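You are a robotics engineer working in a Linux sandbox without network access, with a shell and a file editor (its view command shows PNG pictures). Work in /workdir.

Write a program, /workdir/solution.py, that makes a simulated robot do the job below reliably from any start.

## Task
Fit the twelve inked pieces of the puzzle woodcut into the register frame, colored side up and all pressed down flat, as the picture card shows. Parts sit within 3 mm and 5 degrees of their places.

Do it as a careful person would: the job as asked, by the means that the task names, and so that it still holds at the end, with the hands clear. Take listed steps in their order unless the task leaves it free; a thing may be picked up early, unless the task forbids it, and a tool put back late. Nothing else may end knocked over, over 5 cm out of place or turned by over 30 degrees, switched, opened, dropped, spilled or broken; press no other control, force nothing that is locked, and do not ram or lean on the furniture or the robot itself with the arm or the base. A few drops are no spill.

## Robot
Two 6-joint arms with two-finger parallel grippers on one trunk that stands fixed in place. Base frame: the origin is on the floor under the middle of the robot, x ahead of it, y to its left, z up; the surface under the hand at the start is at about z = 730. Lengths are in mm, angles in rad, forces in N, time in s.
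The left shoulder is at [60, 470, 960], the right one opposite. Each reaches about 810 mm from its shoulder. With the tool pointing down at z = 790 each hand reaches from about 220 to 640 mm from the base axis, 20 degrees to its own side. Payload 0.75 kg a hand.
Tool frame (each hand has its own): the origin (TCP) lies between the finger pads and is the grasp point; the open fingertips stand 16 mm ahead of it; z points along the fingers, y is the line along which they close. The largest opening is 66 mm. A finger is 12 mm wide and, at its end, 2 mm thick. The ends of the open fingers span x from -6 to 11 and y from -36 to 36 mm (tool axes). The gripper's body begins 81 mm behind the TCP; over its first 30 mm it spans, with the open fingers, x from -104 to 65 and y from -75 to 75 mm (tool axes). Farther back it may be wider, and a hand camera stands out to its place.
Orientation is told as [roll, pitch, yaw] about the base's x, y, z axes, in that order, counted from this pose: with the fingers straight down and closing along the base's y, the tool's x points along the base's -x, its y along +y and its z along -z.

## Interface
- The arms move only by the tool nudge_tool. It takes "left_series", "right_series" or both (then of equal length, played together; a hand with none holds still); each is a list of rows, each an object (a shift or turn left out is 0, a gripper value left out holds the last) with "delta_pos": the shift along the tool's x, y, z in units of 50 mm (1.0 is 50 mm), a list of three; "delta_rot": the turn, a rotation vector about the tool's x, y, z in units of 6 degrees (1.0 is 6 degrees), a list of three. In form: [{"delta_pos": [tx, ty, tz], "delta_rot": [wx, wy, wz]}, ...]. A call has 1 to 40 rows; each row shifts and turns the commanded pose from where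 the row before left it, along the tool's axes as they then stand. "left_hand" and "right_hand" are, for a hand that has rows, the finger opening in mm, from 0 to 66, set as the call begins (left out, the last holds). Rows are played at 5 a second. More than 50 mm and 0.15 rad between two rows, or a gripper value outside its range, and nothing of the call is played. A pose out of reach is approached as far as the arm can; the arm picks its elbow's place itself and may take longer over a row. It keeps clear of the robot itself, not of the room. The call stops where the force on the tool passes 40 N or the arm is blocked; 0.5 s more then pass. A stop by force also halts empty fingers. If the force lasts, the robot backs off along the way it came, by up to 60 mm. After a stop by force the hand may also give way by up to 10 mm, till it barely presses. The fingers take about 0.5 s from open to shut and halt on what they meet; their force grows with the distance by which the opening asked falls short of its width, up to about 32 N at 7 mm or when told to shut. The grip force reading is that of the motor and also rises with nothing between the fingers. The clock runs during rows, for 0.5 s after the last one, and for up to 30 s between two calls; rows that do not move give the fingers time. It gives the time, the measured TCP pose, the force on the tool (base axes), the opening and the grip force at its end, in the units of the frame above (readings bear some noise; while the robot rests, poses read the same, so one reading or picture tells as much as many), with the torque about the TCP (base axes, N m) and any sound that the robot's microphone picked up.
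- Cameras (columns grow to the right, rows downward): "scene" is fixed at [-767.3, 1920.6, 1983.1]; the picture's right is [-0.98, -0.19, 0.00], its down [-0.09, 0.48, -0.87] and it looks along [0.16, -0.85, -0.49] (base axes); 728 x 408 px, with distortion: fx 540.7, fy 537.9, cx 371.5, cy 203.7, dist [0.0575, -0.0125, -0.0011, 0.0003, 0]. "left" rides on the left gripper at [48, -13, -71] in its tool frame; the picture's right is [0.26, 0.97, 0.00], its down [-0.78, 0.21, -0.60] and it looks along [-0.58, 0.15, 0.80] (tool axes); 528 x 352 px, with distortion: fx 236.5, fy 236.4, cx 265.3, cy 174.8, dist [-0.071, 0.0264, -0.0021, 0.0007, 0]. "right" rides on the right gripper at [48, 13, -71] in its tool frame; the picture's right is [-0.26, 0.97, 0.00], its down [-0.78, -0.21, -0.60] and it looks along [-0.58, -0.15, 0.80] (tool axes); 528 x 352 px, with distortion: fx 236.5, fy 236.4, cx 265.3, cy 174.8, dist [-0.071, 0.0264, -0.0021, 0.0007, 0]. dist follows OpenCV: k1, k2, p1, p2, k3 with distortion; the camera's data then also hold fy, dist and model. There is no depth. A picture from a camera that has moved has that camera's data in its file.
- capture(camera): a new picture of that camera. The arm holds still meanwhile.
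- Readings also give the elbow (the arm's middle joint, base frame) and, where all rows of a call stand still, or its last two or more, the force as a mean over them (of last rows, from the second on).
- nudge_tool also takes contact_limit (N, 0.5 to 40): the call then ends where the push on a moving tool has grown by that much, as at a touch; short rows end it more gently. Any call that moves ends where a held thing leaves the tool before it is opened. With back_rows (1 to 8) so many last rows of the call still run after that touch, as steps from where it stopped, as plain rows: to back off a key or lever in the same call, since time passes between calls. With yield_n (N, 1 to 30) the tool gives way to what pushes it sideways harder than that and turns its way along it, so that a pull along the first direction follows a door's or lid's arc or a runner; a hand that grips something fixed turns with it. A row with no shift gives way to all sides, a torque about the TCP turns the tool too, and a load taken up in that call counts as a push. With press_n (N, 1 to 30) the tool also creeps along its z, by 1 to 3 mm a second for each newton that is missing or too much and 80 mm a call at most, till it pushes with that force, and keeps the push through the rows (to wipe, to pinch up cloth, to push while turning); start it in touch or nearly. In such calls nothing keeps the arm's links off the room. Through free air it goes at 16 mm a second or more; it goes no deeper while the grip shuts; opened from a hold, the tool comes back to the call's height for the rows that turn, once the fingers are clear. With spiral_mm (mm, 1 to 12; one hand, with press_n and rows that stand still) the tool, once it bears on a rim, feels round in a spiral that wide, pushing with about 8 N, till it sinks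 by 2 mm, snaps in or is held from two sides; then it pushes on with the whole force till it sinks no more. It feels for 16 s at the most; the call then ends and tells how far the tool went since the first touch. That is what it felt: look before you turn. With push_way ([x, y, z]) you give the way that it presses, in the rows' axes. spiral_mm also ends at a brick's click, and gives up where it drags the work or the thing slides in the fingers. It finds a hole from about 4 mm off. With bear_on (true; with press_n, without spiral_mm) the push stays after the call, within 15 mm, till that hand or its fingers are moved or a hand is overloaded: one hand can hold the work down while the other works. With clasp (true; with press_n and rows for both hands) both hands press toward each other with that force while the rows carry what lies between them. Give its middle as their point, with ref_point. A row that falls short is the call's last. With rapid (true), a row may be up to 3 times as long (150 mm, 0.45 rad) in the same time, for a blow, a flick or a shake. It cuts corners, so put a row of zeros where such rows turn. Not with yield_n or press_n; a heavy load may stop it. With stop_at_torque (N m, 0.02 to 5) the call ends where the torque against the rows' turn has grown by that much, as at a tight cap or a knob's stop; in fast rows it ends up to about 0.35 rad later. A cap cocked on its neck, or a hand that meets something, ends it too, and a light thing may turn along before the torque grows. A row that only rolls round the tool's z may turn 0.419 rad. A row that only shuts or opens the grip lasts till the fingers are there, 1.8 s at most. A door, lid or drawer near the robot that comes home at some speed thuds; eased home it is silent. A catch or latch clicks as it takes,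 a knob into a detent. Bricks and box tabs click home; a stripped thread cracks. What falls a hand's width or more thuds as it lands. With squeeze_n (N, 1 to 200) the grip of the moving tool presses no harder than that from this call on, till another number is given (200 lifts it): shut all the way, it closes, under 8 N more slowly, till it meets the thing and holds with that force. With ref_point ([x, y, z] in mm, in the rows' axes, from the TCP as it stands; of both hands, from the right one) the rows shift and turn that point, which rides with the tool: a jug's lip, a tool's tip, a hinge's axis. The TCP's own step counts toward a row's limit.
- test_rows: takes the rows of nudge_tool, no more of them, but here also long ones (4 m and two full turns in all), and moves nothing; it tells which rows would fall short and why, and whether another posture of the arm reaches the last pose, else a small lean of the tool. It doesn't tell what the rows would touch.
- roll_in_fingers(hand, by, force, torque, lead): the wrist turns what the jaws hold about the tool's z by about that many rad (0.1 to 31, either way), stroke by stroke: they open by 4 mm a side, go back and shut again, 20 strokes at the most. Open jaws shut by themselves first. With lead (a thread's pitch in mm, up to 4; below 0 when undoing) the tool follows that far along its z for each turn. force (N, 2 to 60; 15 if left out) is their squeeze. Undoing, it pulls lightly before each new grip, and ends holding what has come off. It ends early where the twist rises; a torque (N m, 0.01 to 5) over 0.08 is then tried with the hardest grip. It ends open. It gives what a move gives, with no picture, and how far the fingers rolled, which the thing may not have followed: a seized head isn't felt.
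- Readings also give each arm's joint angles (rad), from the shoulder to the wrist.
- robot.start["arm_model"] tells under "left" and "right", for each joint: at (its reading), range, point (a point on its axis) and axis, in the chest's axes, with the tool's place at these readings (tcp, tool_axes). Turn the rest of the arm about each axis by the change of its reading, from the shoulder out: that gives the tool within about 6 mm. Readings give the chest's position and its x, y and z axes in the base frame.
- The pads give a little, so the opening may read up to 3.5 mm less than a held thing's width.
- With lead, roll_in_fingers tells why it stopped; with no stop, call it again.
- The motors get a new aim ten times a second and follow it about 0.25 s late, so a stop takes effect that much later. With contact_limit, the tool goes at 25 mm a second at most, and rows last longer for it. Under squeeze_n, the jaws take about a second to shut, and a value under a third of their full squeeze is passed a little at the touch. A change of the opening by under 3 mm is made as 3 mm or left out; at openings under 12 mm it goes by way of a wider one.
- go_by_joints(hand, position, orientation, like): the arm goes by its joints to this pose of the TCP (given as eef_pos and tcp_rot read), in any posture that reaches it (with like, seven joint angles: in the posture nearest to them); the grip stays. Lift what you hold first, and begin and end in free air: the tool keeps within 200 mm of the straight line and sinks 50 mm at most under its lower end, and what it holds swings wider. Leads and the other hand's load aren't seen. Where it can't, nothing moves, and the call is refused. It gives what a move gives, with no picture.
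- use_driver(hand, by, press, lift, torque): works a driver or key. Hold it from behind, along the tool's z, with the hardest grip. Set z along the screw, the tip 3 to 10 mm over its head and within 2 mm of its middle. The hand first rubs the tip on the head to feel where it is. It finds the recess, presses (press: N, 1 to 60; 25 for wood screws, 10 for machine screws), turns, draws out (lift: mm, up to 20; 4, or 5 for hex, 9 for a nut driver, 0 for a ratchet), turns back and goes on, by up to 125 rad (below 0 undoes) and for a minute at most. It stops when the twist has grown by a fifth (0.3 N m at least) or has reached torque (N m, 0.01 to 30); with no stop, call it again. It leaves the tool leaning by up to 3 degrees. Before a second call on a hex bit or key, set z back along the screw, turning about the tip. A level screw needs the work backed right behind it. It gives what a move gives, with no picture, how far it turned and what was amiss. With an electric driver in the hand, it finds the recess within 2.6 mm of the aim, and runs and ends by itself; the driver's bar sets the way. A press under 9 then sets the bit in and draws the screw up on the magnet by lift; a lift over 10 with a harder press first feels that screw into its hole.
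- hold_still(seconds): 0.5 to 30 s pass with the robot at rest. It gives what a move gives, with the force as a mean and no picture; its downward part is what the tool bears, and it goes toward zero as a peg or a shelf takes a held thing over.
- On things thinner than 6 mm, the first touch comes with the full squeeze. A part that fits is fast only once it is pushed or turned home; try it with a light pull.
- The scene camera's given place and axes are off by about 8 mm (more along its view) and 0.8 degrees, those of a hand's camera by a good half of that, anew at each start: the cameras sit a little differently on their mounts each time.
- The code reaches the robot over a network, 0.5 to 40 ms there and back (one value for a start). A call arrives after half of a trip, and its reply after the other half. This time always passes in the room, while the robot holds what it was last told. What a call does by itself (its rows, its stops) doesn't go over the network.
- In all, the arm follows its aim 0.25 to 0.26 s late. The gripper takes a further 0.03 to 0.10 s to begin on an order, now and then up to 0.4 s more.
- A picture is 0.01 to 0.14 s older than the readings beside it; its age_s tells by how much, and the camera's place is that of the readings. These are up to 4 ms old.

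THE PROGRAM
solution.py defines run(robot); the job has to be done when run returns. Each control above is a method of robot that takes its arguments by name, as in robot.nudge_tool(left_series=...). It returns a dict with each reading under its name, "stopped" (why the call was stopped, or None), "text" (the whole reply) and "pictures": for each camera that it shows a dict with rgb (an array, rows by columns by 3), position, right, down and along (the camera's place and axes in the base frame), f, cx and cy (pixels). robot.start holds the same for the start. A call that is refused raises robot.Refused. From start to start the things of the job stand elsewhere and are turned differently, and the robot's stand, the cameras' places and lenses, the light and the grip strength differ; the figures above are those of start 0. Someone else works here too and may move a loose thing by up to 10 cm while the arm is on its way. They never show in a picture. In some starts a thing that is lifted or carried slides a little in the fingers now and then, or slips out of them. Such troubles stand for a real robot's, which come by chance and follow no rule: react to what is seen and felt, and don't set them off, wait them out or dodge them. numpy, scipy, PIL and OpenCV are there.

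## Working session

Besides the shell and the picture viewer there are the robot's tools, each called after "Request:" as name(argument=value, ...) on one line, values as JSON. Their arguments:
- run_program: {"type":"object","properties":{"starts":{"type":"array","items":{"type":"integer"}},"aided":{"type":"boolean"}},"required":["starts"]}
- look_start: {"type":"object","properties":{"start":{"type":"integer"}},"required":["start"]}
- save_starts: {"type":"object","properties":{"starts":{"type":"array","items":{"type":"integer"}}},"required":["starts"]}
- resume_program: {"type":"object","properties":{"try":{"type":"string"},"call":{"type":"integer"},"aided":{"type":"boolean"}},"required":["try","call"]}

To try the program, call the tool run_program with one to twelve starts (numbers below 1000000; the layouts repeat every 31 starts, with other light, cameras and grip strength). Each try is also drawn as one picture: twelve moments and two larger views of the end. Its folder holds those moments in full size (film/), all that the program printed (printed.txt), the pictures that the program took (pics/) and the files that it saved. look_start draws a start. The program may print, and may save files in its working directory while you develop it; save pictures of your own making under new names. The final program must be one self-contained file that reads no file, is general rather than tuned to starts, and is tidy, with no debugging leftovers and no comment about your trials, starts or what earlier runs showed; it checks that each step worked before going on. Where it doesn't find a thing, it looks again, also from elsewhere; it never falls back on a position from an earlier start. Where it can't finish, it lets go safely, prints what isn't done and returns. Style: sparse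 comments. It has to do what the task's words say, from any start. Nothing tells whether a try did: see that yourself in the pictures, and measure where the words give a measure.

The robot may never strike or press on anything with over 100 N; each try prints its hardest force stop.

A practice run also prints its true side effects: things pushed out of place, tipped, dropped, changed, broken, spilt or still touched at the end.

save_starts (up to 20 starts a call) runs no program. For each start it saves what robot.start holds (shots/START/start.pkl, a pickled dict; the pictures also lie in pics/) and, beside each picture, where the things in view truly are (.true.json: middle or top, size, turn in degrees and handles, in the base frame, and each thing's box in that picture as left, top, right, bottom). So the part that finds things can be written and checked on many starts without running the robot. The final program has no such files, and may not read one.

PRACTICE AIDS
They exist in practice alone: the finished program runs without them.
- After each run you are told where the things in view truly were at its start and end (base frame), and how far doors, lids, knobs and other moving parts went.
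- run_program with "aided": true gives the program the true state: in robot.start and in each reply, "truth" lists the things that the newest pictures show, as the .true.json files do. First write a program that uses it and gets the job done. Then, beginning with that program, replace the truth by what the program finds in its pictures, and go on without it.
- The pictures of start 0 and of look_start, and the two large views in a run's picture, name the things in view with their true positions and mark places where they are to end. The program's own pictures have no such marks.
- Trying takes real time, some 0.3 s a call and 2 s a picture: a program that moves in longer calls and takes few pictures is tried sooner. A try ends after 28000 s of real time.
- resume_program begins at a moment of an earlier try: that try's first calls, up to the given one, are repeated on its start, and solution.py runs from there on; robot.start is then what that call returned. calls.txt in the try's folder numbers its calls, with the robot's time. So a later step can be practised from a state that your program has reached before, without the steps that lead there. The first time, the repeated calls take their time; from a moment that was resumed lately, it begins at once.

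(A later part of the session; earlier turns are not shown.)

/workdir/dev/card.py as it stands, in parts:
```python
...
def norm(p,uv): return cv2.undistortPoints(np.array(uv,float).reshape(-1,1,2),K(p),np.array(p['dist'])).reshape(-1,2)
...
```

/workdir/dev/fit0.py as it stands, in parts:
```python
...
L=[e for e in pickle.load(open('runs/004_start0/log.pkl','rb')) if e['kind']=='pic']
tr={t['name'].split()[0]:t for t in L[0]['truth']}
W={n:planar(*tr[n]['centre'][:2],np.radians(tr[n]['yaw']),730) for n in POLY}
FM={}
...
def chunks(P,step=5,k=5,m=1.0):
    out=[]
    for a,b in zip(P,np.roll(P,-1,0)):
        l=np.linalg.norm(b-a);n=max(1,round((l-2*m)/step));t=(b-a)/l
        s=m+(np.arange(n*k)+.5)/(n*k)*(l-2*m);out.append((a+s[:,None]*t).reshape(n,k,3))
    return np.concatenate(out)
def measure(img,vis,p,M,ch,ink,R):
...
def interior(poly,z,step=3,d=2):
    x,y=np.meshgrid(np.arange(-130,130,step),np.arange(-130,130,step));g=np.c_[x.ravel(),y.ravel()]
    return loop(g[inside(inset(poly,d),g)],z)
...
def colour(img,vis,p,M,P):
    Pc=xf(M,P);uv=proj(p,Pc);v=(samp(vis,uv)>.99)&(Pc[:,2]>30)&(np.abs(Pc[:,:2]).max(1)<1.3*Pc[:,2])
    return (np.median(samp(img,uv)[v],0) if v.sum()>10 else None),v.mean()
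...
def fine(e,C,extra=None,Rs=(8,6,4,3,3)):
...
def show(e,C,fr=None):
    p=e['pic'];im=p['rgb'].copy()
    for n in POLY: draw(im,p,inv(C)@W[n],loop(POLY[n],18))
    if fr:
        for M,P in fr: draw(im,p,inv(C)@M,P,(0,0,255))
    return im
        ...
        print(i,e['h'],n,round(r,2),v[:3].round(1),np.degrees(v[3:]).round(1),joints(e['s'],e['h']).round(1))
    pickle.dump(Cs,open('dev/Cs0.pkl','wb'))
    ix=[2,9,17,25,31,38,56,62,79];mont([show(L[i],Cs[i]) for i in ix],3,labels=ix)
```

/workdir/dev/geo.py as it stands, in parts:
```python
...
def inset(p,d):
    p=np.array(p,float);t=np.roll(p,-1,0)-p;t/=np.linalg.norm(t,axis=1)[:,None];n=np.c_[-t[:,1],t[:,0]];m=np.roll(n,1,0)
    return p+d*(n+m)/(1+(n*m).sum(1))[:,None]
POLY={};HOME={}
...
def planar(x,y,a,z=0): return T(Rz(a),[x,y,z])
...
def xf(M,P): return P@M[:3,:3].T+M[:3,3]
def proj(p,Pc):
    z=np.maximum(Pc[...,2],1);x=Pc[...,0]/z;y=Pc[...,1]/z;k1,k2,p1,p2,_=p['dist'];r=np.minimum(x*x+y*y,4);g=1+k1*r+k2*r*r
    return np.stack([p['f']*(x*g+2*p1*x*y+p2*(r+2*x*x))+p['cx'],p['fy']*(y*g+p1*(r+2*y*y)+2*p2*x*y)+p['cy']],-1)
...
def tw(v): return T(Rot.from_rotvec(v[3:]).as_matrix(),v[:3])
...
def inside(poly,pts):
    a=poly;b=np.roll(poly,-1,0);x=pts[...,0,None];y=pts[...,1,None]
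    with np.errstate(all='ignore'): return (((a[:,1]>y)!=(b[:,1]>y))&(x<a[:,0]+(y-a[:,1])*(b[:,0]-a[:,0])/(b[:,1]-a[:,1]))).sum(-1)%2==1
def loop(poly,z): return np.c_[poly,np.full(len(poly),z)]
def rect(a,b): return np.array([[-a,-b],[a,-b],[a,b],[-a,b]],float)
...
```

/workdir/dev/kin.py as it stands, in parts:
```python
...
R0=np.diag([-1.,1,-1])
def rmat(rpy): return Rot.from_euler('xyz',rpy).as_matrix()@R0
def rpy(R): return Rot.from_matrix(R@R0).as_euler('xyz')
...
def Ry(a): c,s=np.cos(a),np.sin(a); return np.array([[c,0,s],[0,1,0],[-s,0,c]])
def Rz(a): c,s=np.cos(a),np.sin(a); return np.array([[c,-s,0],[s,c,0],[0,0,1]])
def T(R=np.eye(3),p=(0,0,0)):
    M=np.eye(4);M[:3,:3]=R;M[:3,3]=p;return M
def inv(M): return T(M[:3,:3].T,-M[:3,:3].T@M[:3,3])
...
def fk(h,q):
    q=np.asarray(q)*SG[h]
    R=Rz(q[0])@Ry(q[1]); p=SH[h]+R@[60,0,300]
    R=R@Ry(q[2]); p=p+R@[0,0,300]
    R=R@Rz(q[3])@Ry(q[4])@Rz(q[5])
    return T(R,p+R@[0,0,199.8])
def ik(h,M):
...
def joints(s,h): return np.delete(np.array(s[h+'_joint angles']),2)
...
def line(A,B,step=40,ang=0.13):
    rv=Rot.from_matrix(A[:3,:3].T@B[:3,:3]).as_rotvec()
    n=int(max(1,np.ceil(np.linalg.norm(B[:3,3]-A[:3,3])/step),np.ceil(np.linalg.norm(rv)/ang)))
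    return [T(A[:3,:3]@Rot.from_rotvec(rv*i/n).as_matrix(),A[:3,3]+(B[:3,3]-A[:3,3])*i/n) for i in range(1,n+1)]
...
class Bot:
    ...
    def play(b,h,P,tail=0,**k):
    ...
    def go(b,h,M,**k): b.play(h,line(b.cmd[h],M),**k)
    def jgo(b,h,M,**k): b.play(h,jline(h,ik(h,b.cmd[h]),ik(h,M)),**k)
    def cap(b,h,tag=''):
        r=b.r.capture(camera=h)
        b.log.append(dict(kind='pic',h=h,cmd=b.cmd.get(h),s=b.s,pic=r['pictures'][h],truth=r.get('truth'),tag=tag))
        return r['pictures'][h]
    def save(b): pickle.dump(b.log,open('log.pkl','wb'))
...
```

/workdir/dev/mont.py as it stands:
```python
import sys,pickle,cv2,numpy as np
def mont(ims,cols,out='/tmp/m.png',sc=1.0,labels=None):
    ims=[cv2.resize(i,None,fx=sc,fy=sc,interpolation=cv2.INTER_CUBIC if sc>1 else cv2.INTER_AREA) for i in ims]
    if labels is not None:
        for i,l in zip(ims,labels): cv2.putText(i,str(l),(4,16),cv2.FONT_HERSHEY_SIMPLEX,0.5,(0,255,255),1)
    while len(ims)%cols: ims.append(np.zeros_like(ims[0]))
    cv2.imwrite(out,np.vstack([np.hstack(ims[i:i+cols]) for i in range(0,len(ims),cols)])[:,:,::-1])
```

```bash
cd /workdir; cat > dev/ba0.py <<'E'
import sys; sys.path.insert(0,'dev')
from fit0 import *
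import fit0,geo
from scipy.sparse import lil_matrix
np.set_printoptions(precision=2,suppress=True,linewidth=170)
Cs={**pickle.load(open('dev/pred_left.pkl','rb')),**pickle.load(open('dev/pred_right.pkl','rb'))}
C0=pickle.load(open('dev/Cs0.pkl','rb'))
def ray(p,C,uv):
    n=cv2.undistortPoints(np.array([[uv]],float),np.array([[p['f'],0,p['cx']],[0,p['fy'],p['cy']],[0,0,1.]]),np.array(p['dist']))[0,0];return C[:3,3],C[:3,:3]@np.r_[n,1]
def hit(i,uv,z): o,d=ray(L[i]['pic'],C0[i],uv);return o+d*(z-o[2])/d[2]
for z in (742,746,750):
    a,b,c=hit(9,(937-528,71),z),hit(9,(858-528,205),z),hit(9,(694-528,150),z);print(z,a,b,c,np.linalg.norm(a-b),np.linalg.norm(c-b))
a,b,c=hit(9,(937-528,71),746),hit(9,(858-528,205),746),hit(9,(694-528,150),746)
# frame: x,y,yaw, inner a,b, outer a,b, ztop, zfloor, floor a,b, inset
F=np.r_[(a+c)[:2]/2,np.arctan2(*(c-b)[1::-1]),90.4,67.9,np.linalg.norm(c-b)/2,np.linalg.norm(a-b)/2,16,7,90.4,67.9,0]
PP={n:np.r_[tr[n]['centre'][:2],np.radians(tr[n]['yaw'])] for n in POLY};PP0={n:v.copy() for n,v in PP.items()}
def extra(C):
    M=planar(*F[:3],730);cam=xf(inv(M),C[:3,3])
    rail=np.r_[chunks(loop(rect(F[3]+9,F[4]+9),F[7]))[:,2]]
    def seen(ch):
        P=xf(M,ch[:,2]);k=np.ones(len(P),bool)
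        for n in POLY:
            for z in (748,747,746):
                Q=P+(C[:3,3]-P)*((z+1-P[:,2])/(C[2,3]-P[:,2]))[:,None];k&=~inside(inset(POLY[n],-2),xf(inv(W[n]),Q))
        return ch[k]
    fl=chunks(loop(rect(F[9],F[10]),F[8]),8,m=6);P=fl[:,2];Q=P+(cam-P)*((F[7]-P[:,2])/(cam[2]-P[:,2]))[:,None]
    fl=fl[(np.abs(Q[:,0])<F[3]-2.5)&(np.abs(Q[:,1])<F[4]-2.5)]
    return [('in',M,seen(chunks(loop(rect(F[3],F[4])[::-1],F[7]),8,m=3)),rail),('out',M,seen(chunks(loop(rect(F[5],F[6]),F[7]),8,m=3)),rail),('floor',M,fl,interior(rect(88,65),F[8],6))]
for it in range(4):
    O={}
    for i in Cs:
        Cs[i],obs,r,n=fine(L[i],Cs[i],extra if it else None,(6,4,3) if it==0 else (3,))
        if it==0:
            p=L[i]['pic'];img=p['rgb'].astype(np.float32);vis=1-FM[L[i]['h']].astype(np.float32)
            for nm,M,ch,itr in extra(Cs[i]):
                ink,fr=colour(img,vis,p,inv(Cs[i])@M,itr)
                if ink is not None and len(ch): obs.append((nm,)+measure(img,vis,p,inv(Cs[i])@M,ch,ink,4)+(M,))
        O[i]=[o for o in obs if len(o[1])]
    ids=list(O);names=list(POLY);F0=F.copy();PPs={n:v.copy() for n,v in PP.items()}
    S=np.array([1,1,1,.005,.005,.005])
    def local(nm,P,F):
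        P=P.copy()
        if nm in('in','out','floor'):
            k={'in':3,'out':5,'floor':9}[nm]
            for ax in (0,1):
                on=np.abs(np.abs(P[:,ax])-F0[k+ax])<1e-6;P[on,ax]=np.sign(P[on,ax])*F[k+ax]
            P[:,2]=F[8] if nm=='floor' else F[7]
        else:
            q=POLY[nm];t=np.roll(q,-1,0)-q;t/=np.linalg.norm(t,axis=1)[:,None];nn=np.c_[-t[:,1],t[:,0]]
            j=np.abs(((P[:,None,:2]-q)*nn).sum(2)).argmin(1);P[:,:2]+=F[11]*nn[j]
        return P
    def rcam(i,v,F,PP):
        Ci=inv(Cs[i]@tw(v*S));r=[]
        for nm,P,U,N,w,_ in O[i]:
            M=planar(*(PP[nm] if nm in PP else F[:3]),730)
            r.append(((proj(L[i]['pic'],xf(Ci@M,local(nm,P,F)))-U)*N).sum(1)*w)
        return np.concatenate(r)
    g=np.r_[F,np.concatenate([PP[n] for n in names])];un=lambda g:(g[:12],dict(zip(names,g[12:].reshape(-1,3))))
    V={i:np.zeros(6) for i in ids}
    for k in range(4):
        H=np.zeros((48,48));b=np.zeros(48);back={}
        pw=np.r_[np.full(12,1e-3),np.tile([1/.3**2,1/.3**2,1/.005**2],12)];g0=np.r_[F0,np.concatenate([PP0[n] for n in names])]
        H+=np.diag(pw);b+=pw*(g-g0)
        for i in ids:
            r=rcam(i,V[i],*un(g));w=1/(1+(r/(.3 if it else 1))**2)/.3**2
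            Jc=np.stack([(rcam(i,V[i]+1e-4*e,*un(g))-r)/1e-4 for e in np.eye(6)],1)
            act=list(range(12))+[12+3*names.index(o[0])+j for o in O[i] if o[0] in PP for j in range(3)]
            Jg=np.zeros((len(r),48))
            for j in act: Jg[:,j]=(rcam(i,V[i],*un(g+1e-5*np.eye(48)[j]))-r)/1e-5
            A=np.linalg.inv(Jc.T@(w[:,None]*Jc)+.05*np.eye(6));B=Jc.T@(w[:,None]*Jg);c=Jc.T@(w*r)
            H+=Jg.T@(w[:,None]*Jg)-B.T@A@B;b+=Jg.T@(w*r)-B.T@A@c;back[i]=(A,B,c)
        d=-np.linalg.solve(H,b);g+=d
        for i,(A,B,c) in back.items(): V[i]-=A@(c+B@d)
    Fn,PP=un(g.copy())
    res={}
    for i in ids:
        r=rcam(i,V[i],Fn,PP);k=0
        for o in O[i]: res.setdefault(o[0],[]).append(r[k:k+len(o[1])]);k+=len(o[1])
    F[:]=Fn
    for i in ids: Cs[i]=Cs[i]@tw(V[i]*S)
    for n in names: W[n]=planar(*PP[n],730)
    print(it,F,np.degrees(F[2]));print({n:(round(np.median(np.concatenate(v)),2),round(1.48*np.median(np.abs(np.concatenate(v))),2)) for n,v in res.items()}.__repr__().replace('np.float64',''),flush=True)
print({n:(PP[n]-PP0[n])*[1,1,57] for n in names})
pickle.dump(Cs,open('dev/Cs1.pkl','wb'));pickle.dump((F,PP),open('dev/W0.pkl','wb'))
M=planar(*F[:3],730);fr=[(M,loop(rect(F[3],F[4]),F[7])),(M,loop(rect(F[5],F[6]),F[7])),(M,loop(rect(F[9],F[10]),F[8]))]
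ix=[2,9,17,25,56,62];mont([show(L[i],Cs[i],fr) for i in ix],3,labels=ix)
E
time python3 dev/ba0.py; python3 dev/kfit.py dev/Cs1.pkl
```

```text
742 [342.55  51.13 742.  ] [523.1   57.93 742.  ] [ 523.45 -172.3   742.  ] 180.68173739919214 230.23807721128136
746 [342.52  49.27 746.  ] [520.23  55.96 746.  ] [ 520.57 -170.65  746.  ] 177.83627200635127 226.61217406108364
750 [342.49  47.41 750.  ] [517.36  53.99 750.  ] [ 517.7  -168.99  750.  ] 174.99080661351044 222.98627091088596
0 [430.06 -60.04  -1.57  90.55  68.08 110.08  87.49  17.56   8.55  87.36  64.02  -0.11] -90.0210533922142
{'grey': ((0.0), (0.13)), 'blue': ((0.04), (0.15)), 'yellow': ((-0.05), (0.13)), 'red': ((-0.02), (0.13)), 'purple': ((-0.02), (0.1)), 'orange': ((-0.03), (0.08)), 'in': ((-0.01), (0.17)), 'out': ((-0.02), (0.19)), 'floor': ((0.16), (0.89)), 'green': ((0.02), (0.13)), 'pink': ((-0.05), (0.1)), 'white': ((0.01), (0.19)), 'teal': ((-0.02), (0.09)), 'brown': ((0.04), (0.16)), 'black': ((0.04), (0.09))}
1 [430.05 -59.99  -1.57  90.52  68.1  109.97  87.42  17.63   8.72  87.15  63.48  -0.15] -90.00000852020028
{'grey': ((0.01), (0.11)), 'yellow': ((-0.04), (0.1)), 'red': ((0.0), (0.12)), 'purple': ((-0.0), (0.08)), 'orange': ((-0.02), (0.06)), 'in': ((-0.03), (0.15)), 'out': ((-0.03), (0.15)), 'floor': ((0.16), (0.89)), 'blue': ((0.04), (0.12)), 'green': ((0.03), (0.1)), 'pink': ((-0.04), (0.08)), 'white': ((-0.02), (0.12)), 'teal': ((-0.01), (0.08)), 'brown': ((0.05), (0.13)), 'black': ((0.04), (0.08))}
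2 [430.06 -59.98  -1.57  90.51  68.1  109.95  87.4   17.64   9.34  86.78  62.92  -0.15] -90.003453429914
{'grey': ((0.01), (0.11)), 'blue': ((0.04), (0.11)), 'yellow': ((-0.04), (0.1)), 'red': ((0.01), (0.13)), 'purple': ((-0.0), (0.07)), 'orange': ((-0.02), (0.06)), 'in': ((-0.03), (0.15)), 'out': ((-0.03), (0.15)), 'floor': ((0.09), (0.9)), 'green': ((0.03), (0.1)), 'pink': ((-0.04), (0.08)), 'white': ((-0.03), (0.12)), 'teal': ((-0.01), (0.08)), 'brown': ((0.06), (0.15)), 'black': ((0.04), (0.08))}
3 [430.05 -59.98  -1.57  90.51  68.1  109.94  87.41  17.64   9.76  86.52  62.6   -0.15] -89.99619506574467
{'grey': ((0.01), (0.11)), 'blue': ((0.04), (0.12)), 'yellow': ((-0.04), (0.1)), 'red': ((0.01), (0.12)), 'purple': ((-0.01), (0.08)), 'orange': ((-0.02), (0.06)), 'in': ((-0.03), (0.15)), 'out': ((-0.03), (0.15)), 'floor': ((0.05), (0.86)), 'green': ((0.03), (0.11)), 'pink': ((-0.04), (0.08)), 'white': ((-0.03), (0.12)), 'teal': ((-0.01), (0.08)), 'brown': ((0.06), (0.14)), 'black': ((0.04), (0.08))}
{'grey': array([-0.36, -0.43, -0.28]), 'blue': array([ 0.1 , -0.07,  0.04]), 'teal': array([ 0.21, -0.01, -0.09]), 'green': array([ 0.05, -0.15, -0.31]), 'brown': array([-0.1 ,  0.17,  0.46]), 'yellow': array([ 0.57,  0.03, -0.51]), 'white': array([-0.14,  0.1 , -0.16]), 'pink': array([ 0.17,  0.03, -0.21]), 'red': array([0.19, 0.27, 0.29]), 'black': array([-0.35,  0.04, -0.22]), 'purple': array([-0.15, -0.01,  0.18]), 'orange': array([-0.17,  0.01, -0.33])}
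left [ 47.55 -12.83 -71.29  -0.54  -0.42   1.26]
0 mad [0.63 0.65 0.49 0.1  0.17 0.09]
   dq [ 0.71 -0.42  0.88 -1.21 -1.6   0.55] mount [ 0.78 -1.34 -3.49 -0.12 -0.24 -0.55] 
   grav [0. 0. 0. 0. 0. 0.] base [0. 0. 0. 0. 0. 0.] dir [0. 0. 0. 0. 0. 0.]
1 mad [0.54 0.67 0.46 0.09 0.16 0.09]
   dq [ 0.71 -0.74  1.07 -1.2  -1.56  0.54] mount [ 0.85 -1.31 -3.33 -0.12 -0.23 -0.55] 
   grav [ 0.    0.03 -0.05  0.19 -0.28  0.  ] base [0. 0. 0. 0. 0. 0.] dir [0. 0. 0. 0. 0. 0.]
2 mad [0.44 0.21 0.27 0.06 0.13 0.08]
   dq [ 0.16 -0.53  0.38 -1.09 -1.04  0.34] mount [ 1.01 -1.13 -4.35 -0.08 -0.21 -0.35] 
   grav [ 0.    0.03 -0.04  0.07 -0.32  0.  ] base [-3.62 -1.68 -3.05  0.01 -0.12 -0.16] dir [0. 0. 0. 0. 0. 0.]
3 mad [0.39 0.16 0.31 0.05 0.12 0.06]
   dq [ 0.15 -0.52  0.32 -0.81 -1.03  0.34] mount [ 0.99 -1.14 -4.25 -0.07 -0.21 -0.34] 
   grav [ 0.    0.03 -0.03  0.01 -0.28  0.  ] base [-3.77 -1.71 -3.   -0.   -0.11 -0.15] dir [ 0.01  0.01  0.02  0.3   0.01 -0.  ]
right [ 48.25  10.62 -72.11  -0.45  -0.58   1.76]
0 mad [0.59 0.61 0.49 0.16 0.07 0.06]
   dq [ 1.02  0.16 -0.37 -2.3  -0.06 -1.36] mount [ 5.03 -0.8  -6.54 -0.15 -0.44 -1.35] 
   grav [0. 0. 0. 0. 0. 0.] base [0. 0. 0. 0. 0. 0.] dir [0. 0. 0. 0. 0. 0.]
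1 mad [0.56 0.56 0.44 0.15 0.09 0.06]
   dq [ 1.02 -0.1  -0.2  -2.29 -0.02 -1.36] mount [ 5.03 -0.81 -6.01 -0.16 -0.44 -1.35] 
   grav [ 0.    0.02 -0.04  0.44  0.12  0.  ] base [0. 0. 0. 0. 0. 0.] dir [0. 0. 0. 0. 0. 0.]
2 mad [0.41 0.36 0.4  0.09 0.08 0.05]
   dq [ 0.35 -0.44 -0.44 -2.38  0.05 -1.51] mount [ 4.94 -0.96 -7.03 -0.15 -0.45 -1.5 ] 
   grav [-0.    0.01  0.02 -0.05  0.09 -0.  ] base [-1.96  2.36 -1.45 -0.16  0.36  0.35] dir [0. 0. 0. 0. 0. 0.]
3 mad [0.37 0.35 0.33 0.08 0.07 0.06]
   dq [ 0.35 -0.41 -0.5  -2.35  0.04 -1.51] mount [ 4.95 -0.96 -6.81 -0.15 -0.45 -1.5 ] 
   grav [ 0.    0.01  0.04 -0.11  0.06  0.  ] base [-1.87  2.34 -1.22 -0.18  0.38  0.35] dir [ 0.01  0.03  0.02 -0.03  0.   -0.01]
real	0m50.053s
user	0m49.865s
sys	0m0.284s
```

View /tmp/m.png

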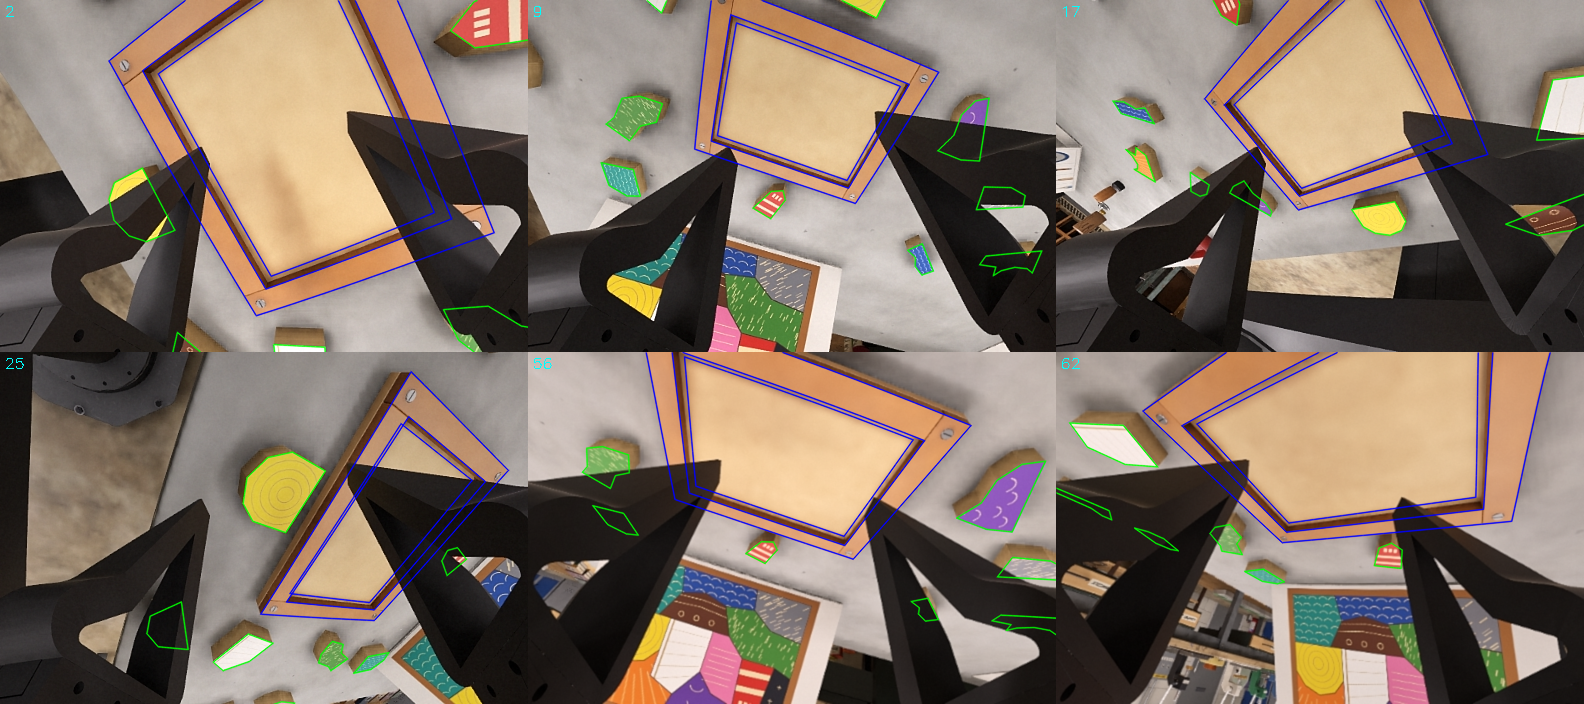

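```bash
cd /workdir; cat > dev/fric.py <<'E'
def run(robot):
    b=Bot(robot)
    np.set_printoptions(precision=1,suppress=True,linewidth=170)
    def gbj(h,M):
        t=b.s['clock']
        b.s=robot.go_by_joints(hand=h,position=[float(x) for x in M[:3,3]],orientation=[float(x) for x in rpy(M[:3,:3])],like=[float(x) for x in np.insert(ik(h,M),2,0)])
        b.cmd[h]=M
        print('gbj',h,b.s['clock']-t,np.array(b.s[h+'_eef_pos'])-M[:3,3],(joints(b.s,h)-ik(h,M))*1000,[l for l in b.s['text'].split('\n') if not l.startswith(('left_','right_','chest'))])
    gbj('left',T(R0,[300,420,1000]))
    M=T(rmat([0,0,0.3]),[400,-110,800])
    gbj('right',T(rmat([0,0,0.3]),[400,-110,900]))
    b.go('right',M,tail=1)
    h='right';q0=ik(h,M)
    print('err',(joints(b.s,h)-q0)*1000)
    b.cap(h,'fr')
    amp=np.array([.012,.04,.04,.03,.04,.03])
    for j in range(6):
        print('joint',j)
        for f in (-1,-.5,0,.25,.5,.75,1,.5,0,-.25,-.5,-.75,-1,0):
            q=q0.copy();q[j]+=f*amp[j]
            b.play(h,line(b.cmd[h],fk(h,q)),tail=1);b.cap(h,'fr')
            print(round(f*amp[j]*1000,1),(joints(b.s,h)-q)*1000,np.array(b.s[h+'_ft_force']))
    b.go(h,T(rmat([0,0,0.3]),[400,-110,900]))
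    b.jgo('right',T(R0,[330,-90,860]))
    b.jgo('left',T(rmat([-0.7,0,-np.pi/2])@np.eye(3),[330,200,900]))
    print(b.s['left_eef_pos'],b.s['left_tcp_rot'])
    b.save()
E
python3 - <<'E'
import sys; sys.path.insert(0,'/workdir/dev')
from kin import *
# left tool vertical, camera looking along -y and raised toward the horizon
for lean in (0.5,0.7,0.9):
    M=T(Rz(-np.pi/2)@Ry(-lean)@R0,[330,110,880]);print(ik('left',M),M[:3,:3]@[-.577,.153,.802])
E
python3 - <<'E'
s=open('/workdir/dev/fric.py').read()
s=s.replace("""    b.jgo('left',T(rmat([-0.7,0,-np.pi/2])@np.eye(3),[330,200,900]))
    print(b.s['left_eef_pos'],b.s['left_tcp_rot'])
""","""    b.jgo('left',T(Rz(-np.pi/2)@Ry(-1.0)@R0,[330,130,870]),tail=1)
    for yaw in (0,0.8,1.57,2.6):
        b.jgo('right',T(rmat([0,0,yaw]),[330,-70,840]),tail=1);b.cap('left','side')
""")
open('/workdir/dev/fric.py','w').write(s)
E
cat dev/kin.py dev/fric.py > solution.py
```

```text
[ 0.77456162  0.2653992   1.94232147  0.59516587  0.65755741 -1.2229943 ] [ 0.153      -0.89086442 -0.42719268]
[ 0.70832031  0.25575706  2.05486368  1.04736581  0.60029739 -1.68933127] [ 0.153      -0.95797653 -0.24168983]
[ 0.64584668  0.28461731  2.14379588  1.49084472  0.67841797 -2.15791381] [ 0.153      -0.98689713 -0.04655157]
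```

Request:
run_program(starts=[0])

```text
start 0: the program ran to its end; ended at 103 s after 183 calls; force stops 0; side effects: none; picture: runs/005_start0/film.png
truly, at the start (base frame, mm): grey woodcut piece middle [437.0, 214.0, 739.0], turned 118.0 degrees; blue woodcut piece middle [582.0, 196.0, 739.0], turned -131.0 degrees; teal woodcut piece middle [616.0, -275.0, 739.0], turned -171.0 degrees; green woodcut piece middle [499.0, -248.0, 739.0], turned 157.0 degrees; brown woodcut piece middle [263.0, -200.0, 739.0], turned -70.0 degrees; yellow woodcut piece middle [297.0, -51.0, 739.0], turned 87.0 degrees; white woodcut piece middle [350.0, -237.0, 739.0], turned 158.0 degrees; pink woodcut piece middle [480.0, -391.0, 739.0], turned 69.0 degrees; red woodcut piece middle [561.0, -55.0, 739.0], turned 72.0 degrees; black woodcut piece middle [384.0, -418.0, 739.0], turned -63.0 degrees; purple woodcut piece middle [389.0, 111.0, 739.0], turned 34.0 degrees; orange woodcut piece middle [537.0, 317.0, 739.0], turned 125.0 degrees; picture card middle [772.0, -104.0, 863.0], turned -89.0 degrees
truly, at the end (base frame, mm): grey woodcut piece middle [437.0, 214.0, 739.0], turned 118.0 degrees; blue woodcut piece middle [582.0, 196.0, 739.0], turned -131.0 degrees; teal woodcut piece middle [616.0, -275.0, 739.0], turned -171.0 degrees; green woodcut piece middle [499.0, -248.0, 739.0], turned 157.0 degrees; brown woodcut piece middle [263.0, -200.0, 739.0], turned -70.0 degrees; yellow woodcut piece middle [297.0, -51.0, 739.0], turned 87.0 degrees; white woodcut piece middle [350.0, -237.0, 739.0], turned 158.0 degrees; pink woodcut piece middle [480.0, -391.0, 739.0], turned 69.0 degrees; red woodcut piece middle [561.0, -55.0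, 739.0], turned 72.0 degrees; black woodcut piece middle [384.0, -418.0, 739.0], turned -63.0 degrees; purple woodcut piece middle [389.0, 111.0, 739.0], turned 34.0 degrees; orange woodcut piece middle [537.0, 317.0, 739.0], turned 125.0 degrees; scrap tray middle [350.0, 460.0, 745.0], turned -90.0 degrees; picture card middle [772.0, -104.0, 863.0], turned -89.0 degrees
.   9.7 11.2  2.   2.6  1. ] [-4.1 -5.1  0. ]
-30.0 [-1.   9.7  9.2  2.   2.6  1. ] [-3.9 -3.3  1.7]
-40.0 [-1.   9.7 14.2  2.   2.6  1. ] [-3.4 -4.   0.4]
0.0 [-1.   9.7  0.2  2.   0.6  1. ] [1.5 2.3 1.4]
joint 3
-30.0 [-1.   9.7  0.2  0.   0.6  3. ] [-1.  -0.7  0.5]
-15.0 [-1.   9.7  0.2 -1.   3.6 -3. ] [0.5 0.6 1.2]
0.0 [-1.   9.7  0.2 -2.   3.6 -3. ] [-1.1 -0.8  1. ]
7.5 [-1.   9.7  4.2 -2.5 -3.4 -3. ] [-0.5  1.   0.2]
15.0 [-1.   9.7  4.2 -3.   7.6  1. ] [-2.2 -3.1  1. ]
22.5 [-1.   9.7  4.2 -1.5  7.6 -3. ] [-2.9 -3.4  1. ]
30.0 [-1.   9.7  4.2 -2.   7.6 -1. ] [-3.2 -2.9  1.2]
15.0 [-1.   9.7  4.2 -1.   2.6  1. ] [-0.7 -0.8  1.8]
0.0 [-1.  11.7  4.2  3.   2.6  1. ] [-3.1 -2.8  1. ]
-7.5 [-1.  11.7  4.2  2.5  2.6 -1. ] [-2.3 -2.5  0.4]
-15.0 [-1.  11.7  4.2 10.   2.6 -3. ] [-2.6 -2.8  1.1]
-22.5 [-1.  11.7  4.2  8.5  2.6 -4. ] [-1.5 -2.   0.6]
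-30.0 [-1.  11.7  4.2  6.   2.6 -1. ] [-0.5 -0.2  1. ]
0.0 [-1.  11.7  4.2 -3.   0.6 -3. ] [-0.8 -1.   1.3]
joint 4
-40.0 [-1.  11.7  4.2 -2.   2.6 -4. ] [-0.3 -1.6  1.7]
-20.0 [-1.  11.7  4.2 -2.  -7.4 -4. ] [0.  0.3 0.4]
0.0 [-1.  11.7  4.2 -2.  -1.4 -3. ] [-1.  -0.8  0. ]
10.0 [-1.  11.7  4.2 -2.   4.6 -3. ] [-3.1 -3.   1.1]
20.0 [-1.  11.7  4.2 -2.  -5.4 -3. ] [0.4 0.5 0.8]
30.0 [-1.  11.7  4.2 -2.  -3.4 -3. ] [-0.8 -0.4  1.8]
40.0 [-1.  11.7  4.2 -2.   0.6 -3. ] [-1.2 -0.9  1.1]
20.0 [-1.  11.7  4.2  0.   8.6 -3. ] [-1.2 -0.9  1.7]
0.0 [-1.  11.7  4.2  0.  -1.4 -3. ] [0.1 0.1 1. ]
-10.0 [-1.  11.7  4.2  2.   3.6 -4. ] [-0.7 -0.6  1.8]
-20.0 [-1.  11.7  4.2  3.   8.6 -6. ] [-2.  -1.5  1.2]
-30.0 [-1.  11.7  4.2  3.   4.6 -6. ] [-0.2  0.6  0.8]
-40.0 [-1.  11.7  4.2  3.   0.6 -6. ] [-0.3 -0.9  1. ]
0.0 [-1.  11.7  4.2  0.  -4.4 -4. ] [ 0.5 -0.8  0.7]
joint 5
-30.0 [-1.  11.7  4.2  0.  -4.4  1. ] [ 0.1 -0.6  0.2]
-15.0 [-1.  11.7  4.2  0.  -4.4 -9. ] [-0.6  0.3  0.1]
0.0 [ -1.   11.7   4.2   0.   -4.4 -10. ] [0.1 0.8 0. ]
7.5 [-1.  11.7  4.2  0.  -4.4 -8.5] [ 0.1 -1.4  0.6]
15.0 [-1.  11.7  4.2  0.  -4.4 -5. ] [-0.9  0.   1. ]
22.5 [-1.  11.7  4.2  0.  -4.4 -7.5] [-0.3 -0.1  0.5]
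30.0 [-1.  11.7  4.2  0.  -4.4 -6. ] [-0.3  0.  -0.1]
15.0 [-1.  11.7  4.2  0.  -4.4  0. ] [ 0.2 -1.   0.8]
0.0 [-1.  11.7  4.2  0.  -4.4 -1. ] [-0.5 -0.2  1. ]
-7.5 [-1.  11.7  4.2  0.  -4.4 -0.5] [-0.7  0.1  0.8]
-15.0 [-1.  11.7  4.2  0.  -4.4 -2. ] [-0.2 -0.7  0.4]
-22.5 [-1.  11.7  4.2  0.  -4.4 -1.5] [ 0.9 -1.1  1. ]
-30.0 [-1.  11.7  4.2  0.  -3.4 -2. ] [-2.6 -2.   0.6]
0.0 [ -1.   11.7   4.2   0.   -3.4 -11. ] [-2.3 -2.6 -0.1]
```

```bash
cd /workdir; head -52 runs/005_start0/printed.txt; python3 - <<'E'
import sys; sys.path.insert(0,'dev')
from mont import *
L=[e for e in pickle.load(open('runs/005_start0/log.pkl','rb')) if e['kind']=='pic' and e['tag']=='side']
mont([e['pic']['rgb'] for e in L],2,sc=1.4)
E
```

```text
gbj left 2.6 [ 0.1 -1.2 -3.7] [ 3.6 16.  -0.9  2.   1.4  3.6] ['clock: 2.6']
gbj right 1.4 [-5.6 -3.1 -7.2] [ 5.   9.1 12.7 -2.   8.6  1. ] ['clock: 4.0']
err [ 3.   7.7 -2.8 -2.   3.6  1. ]
joint 0
-12.0 [ 3.   7.7  0.2 -2.  -1.4  1. ] [0.7 0.3 0.7]
-6.0 [-3.   7.7  4.2  3.   0.6 -1. ] [-1.9 -1.1  0.6]
0.0 [-2.   7.7  4.2  0.   3.6  1. ] [-3.1 -3.4  0.6]
3.0 [-2.   9.7  4.2  0.   3.6  3. ] [-2.1 -1.   1. ]
6.0 [-5.   9.7  4.2  0.   3.6 -1. ] [-2.8 -3.2  1.2]
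9.0 [-4.   9.7  4.2  0.   5.6 -1. ] [-2.7 -3.1  0.8]
12.0 [-2.   9.7  4.2  0.   3.6 -1. ] [ 0.1 -0.9  0.8]
6.0 [ 2.  11.7  4.2  0.   5.6 -3. ] [-3.5 -4.9  0.3]
0.0 [ 1.  11.7  4.2  0.   7.6 -3. ] [-2.8 -3.1  1.5]
-3.0 [ 4.  11.7  4.2 -2.   5.6  3. ] [-1.7 -0.3  0.7]
-6.0 [ 4.  11.7  4.2 -2.   5.6  3. ] [-1.9 -2.   1.3]
-9.0 [ 5.  11.7  4.2 -2.   5.6  1. ] [-0.8  0.   1.2]
-12.0 [ 6.  11.7  4.2 -2.   2.6  4. ] [0.3 0.1 0.9]
0.0 [-2.  11.7  4.2 -2.   2.6  4. ] [-1.9 -2.2  0.2]
joint 1
-40.0 [-2.  40.7  4.2  0.   3.6 -3. ] [ 3.   2.6 -2.9]
-20.0 [-2.  20.7  4.2  2.   0.6 -3. ] [1.  0.3 0.6]
0.0 [-2.   9.7  4.2  0.   3.6 -1. ] [-1.7 -2.5  0.4]
10.0 [-2.   9.7  4.2  0.   2.6 -1. ] [-3.6 -3.8  1.4]
20.0 [-2.   5.7  4.2  0.   0.6 -1. ] [-0.1 -1.8  1.5]
30.0 [-2.   5.7  4.2  0.  -1.4  1. ] [-1.4 -1.4  1. ]
40.0 [-2.   7.7  4.2  0.  -1.4  1. ] [-1.8 -1.4  1.9]
20.0 [-1.  27.7  4.2  0.  -1.4  4. ] [ 3.5  3.6 -2.3]
0.0 [-1.  35.7  4.2  0.   0.6 -1. ] [ 4.4  4.6 -1.9]
-10.0 [-1.  38.7  4.2  2.   2.6 -1. ] [ 1.9  2.4 -3.4]
-20.0 [-1.  41.7  4.2 -2.   3.6  3. ] [ 0.7  0.8 -3.1]
-30.0 [-1.  35.7  4.2  0.   3.6  3. ] [ 4.3  4.2 -2.7]
-40.0 [-1.  38.7  4.2 -3.   3.6  4. ] [ 3.   2.7 -2.8]
0.0 [-1.   5.7  4.2  2.  -1.4 -3. ] [-1.  -1.3  0.6]
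joint 2
-40.0 [-1.   9.7  9.2  3.   2.6 -3. ] [-4.3 -3.9  0.6]
-20.0 [-1.   9.7 -7.8  3.   3.6 -3. ] [1.5 0.5 1. ]
0.0 [-1.   9.7 -8.8  0.   3.6  1. ] [1.7 1.5 0.9]
10.0 [-1.   9.7 -0.8  0.   0.6  1. ] [2.4 1.6 0.8]
20.0 [-1.   9.7 -7.8  0.   3.6  1. ] [1.  1.5 1.3]
30.0 [-1.   9.7 -4.8  0.   2.6  1. ] [0.  0.3 1.2]
40.0 [-1.   9.7 -0.8  0.  -1.4  1. ] [1.5 2.8 1. ]
20.0 [-1.   9.7 10.2  2.   2.6  1. ] [-4.2 -4.8  0. ]
0.0 [-1.   9.7 14.2  2.   0.6  1. ] [-4.  -3.6  0.3]
-10.0 [-1.   9.7  8.2  2.   3.6  1. ] [-4.5 -4.9  0.3]
-20.0 [-1.   9.7 11.2  2.   2.6  1. ] [-4.1 -5.1  0. ]
-30.0 [-1.   9.7  9.2  2.   2.6  1. ] [-3.9 -3.3  1.7]
-40.0 [-1.   9.7 14.2  2.   2.6  1. ] [-3.4 -4.   0.4]
0.0 [-1.   9.7  0.2  2.   0.6  1. ] [1.5 2.3 1.4]
joint 3
-30.0 [-1.   9.7  0.2  0.   0.6  3. ] [-1.  -0.7  0.5]
-15.0 [-1.   9.7  0.2 -1.   3.6 -3. ] [0.5 0.6 1.2]
0.0 [-1.   9.7  0.2 -2.   3.6 -3. ] [-1.1 -0.8  1. ]
```

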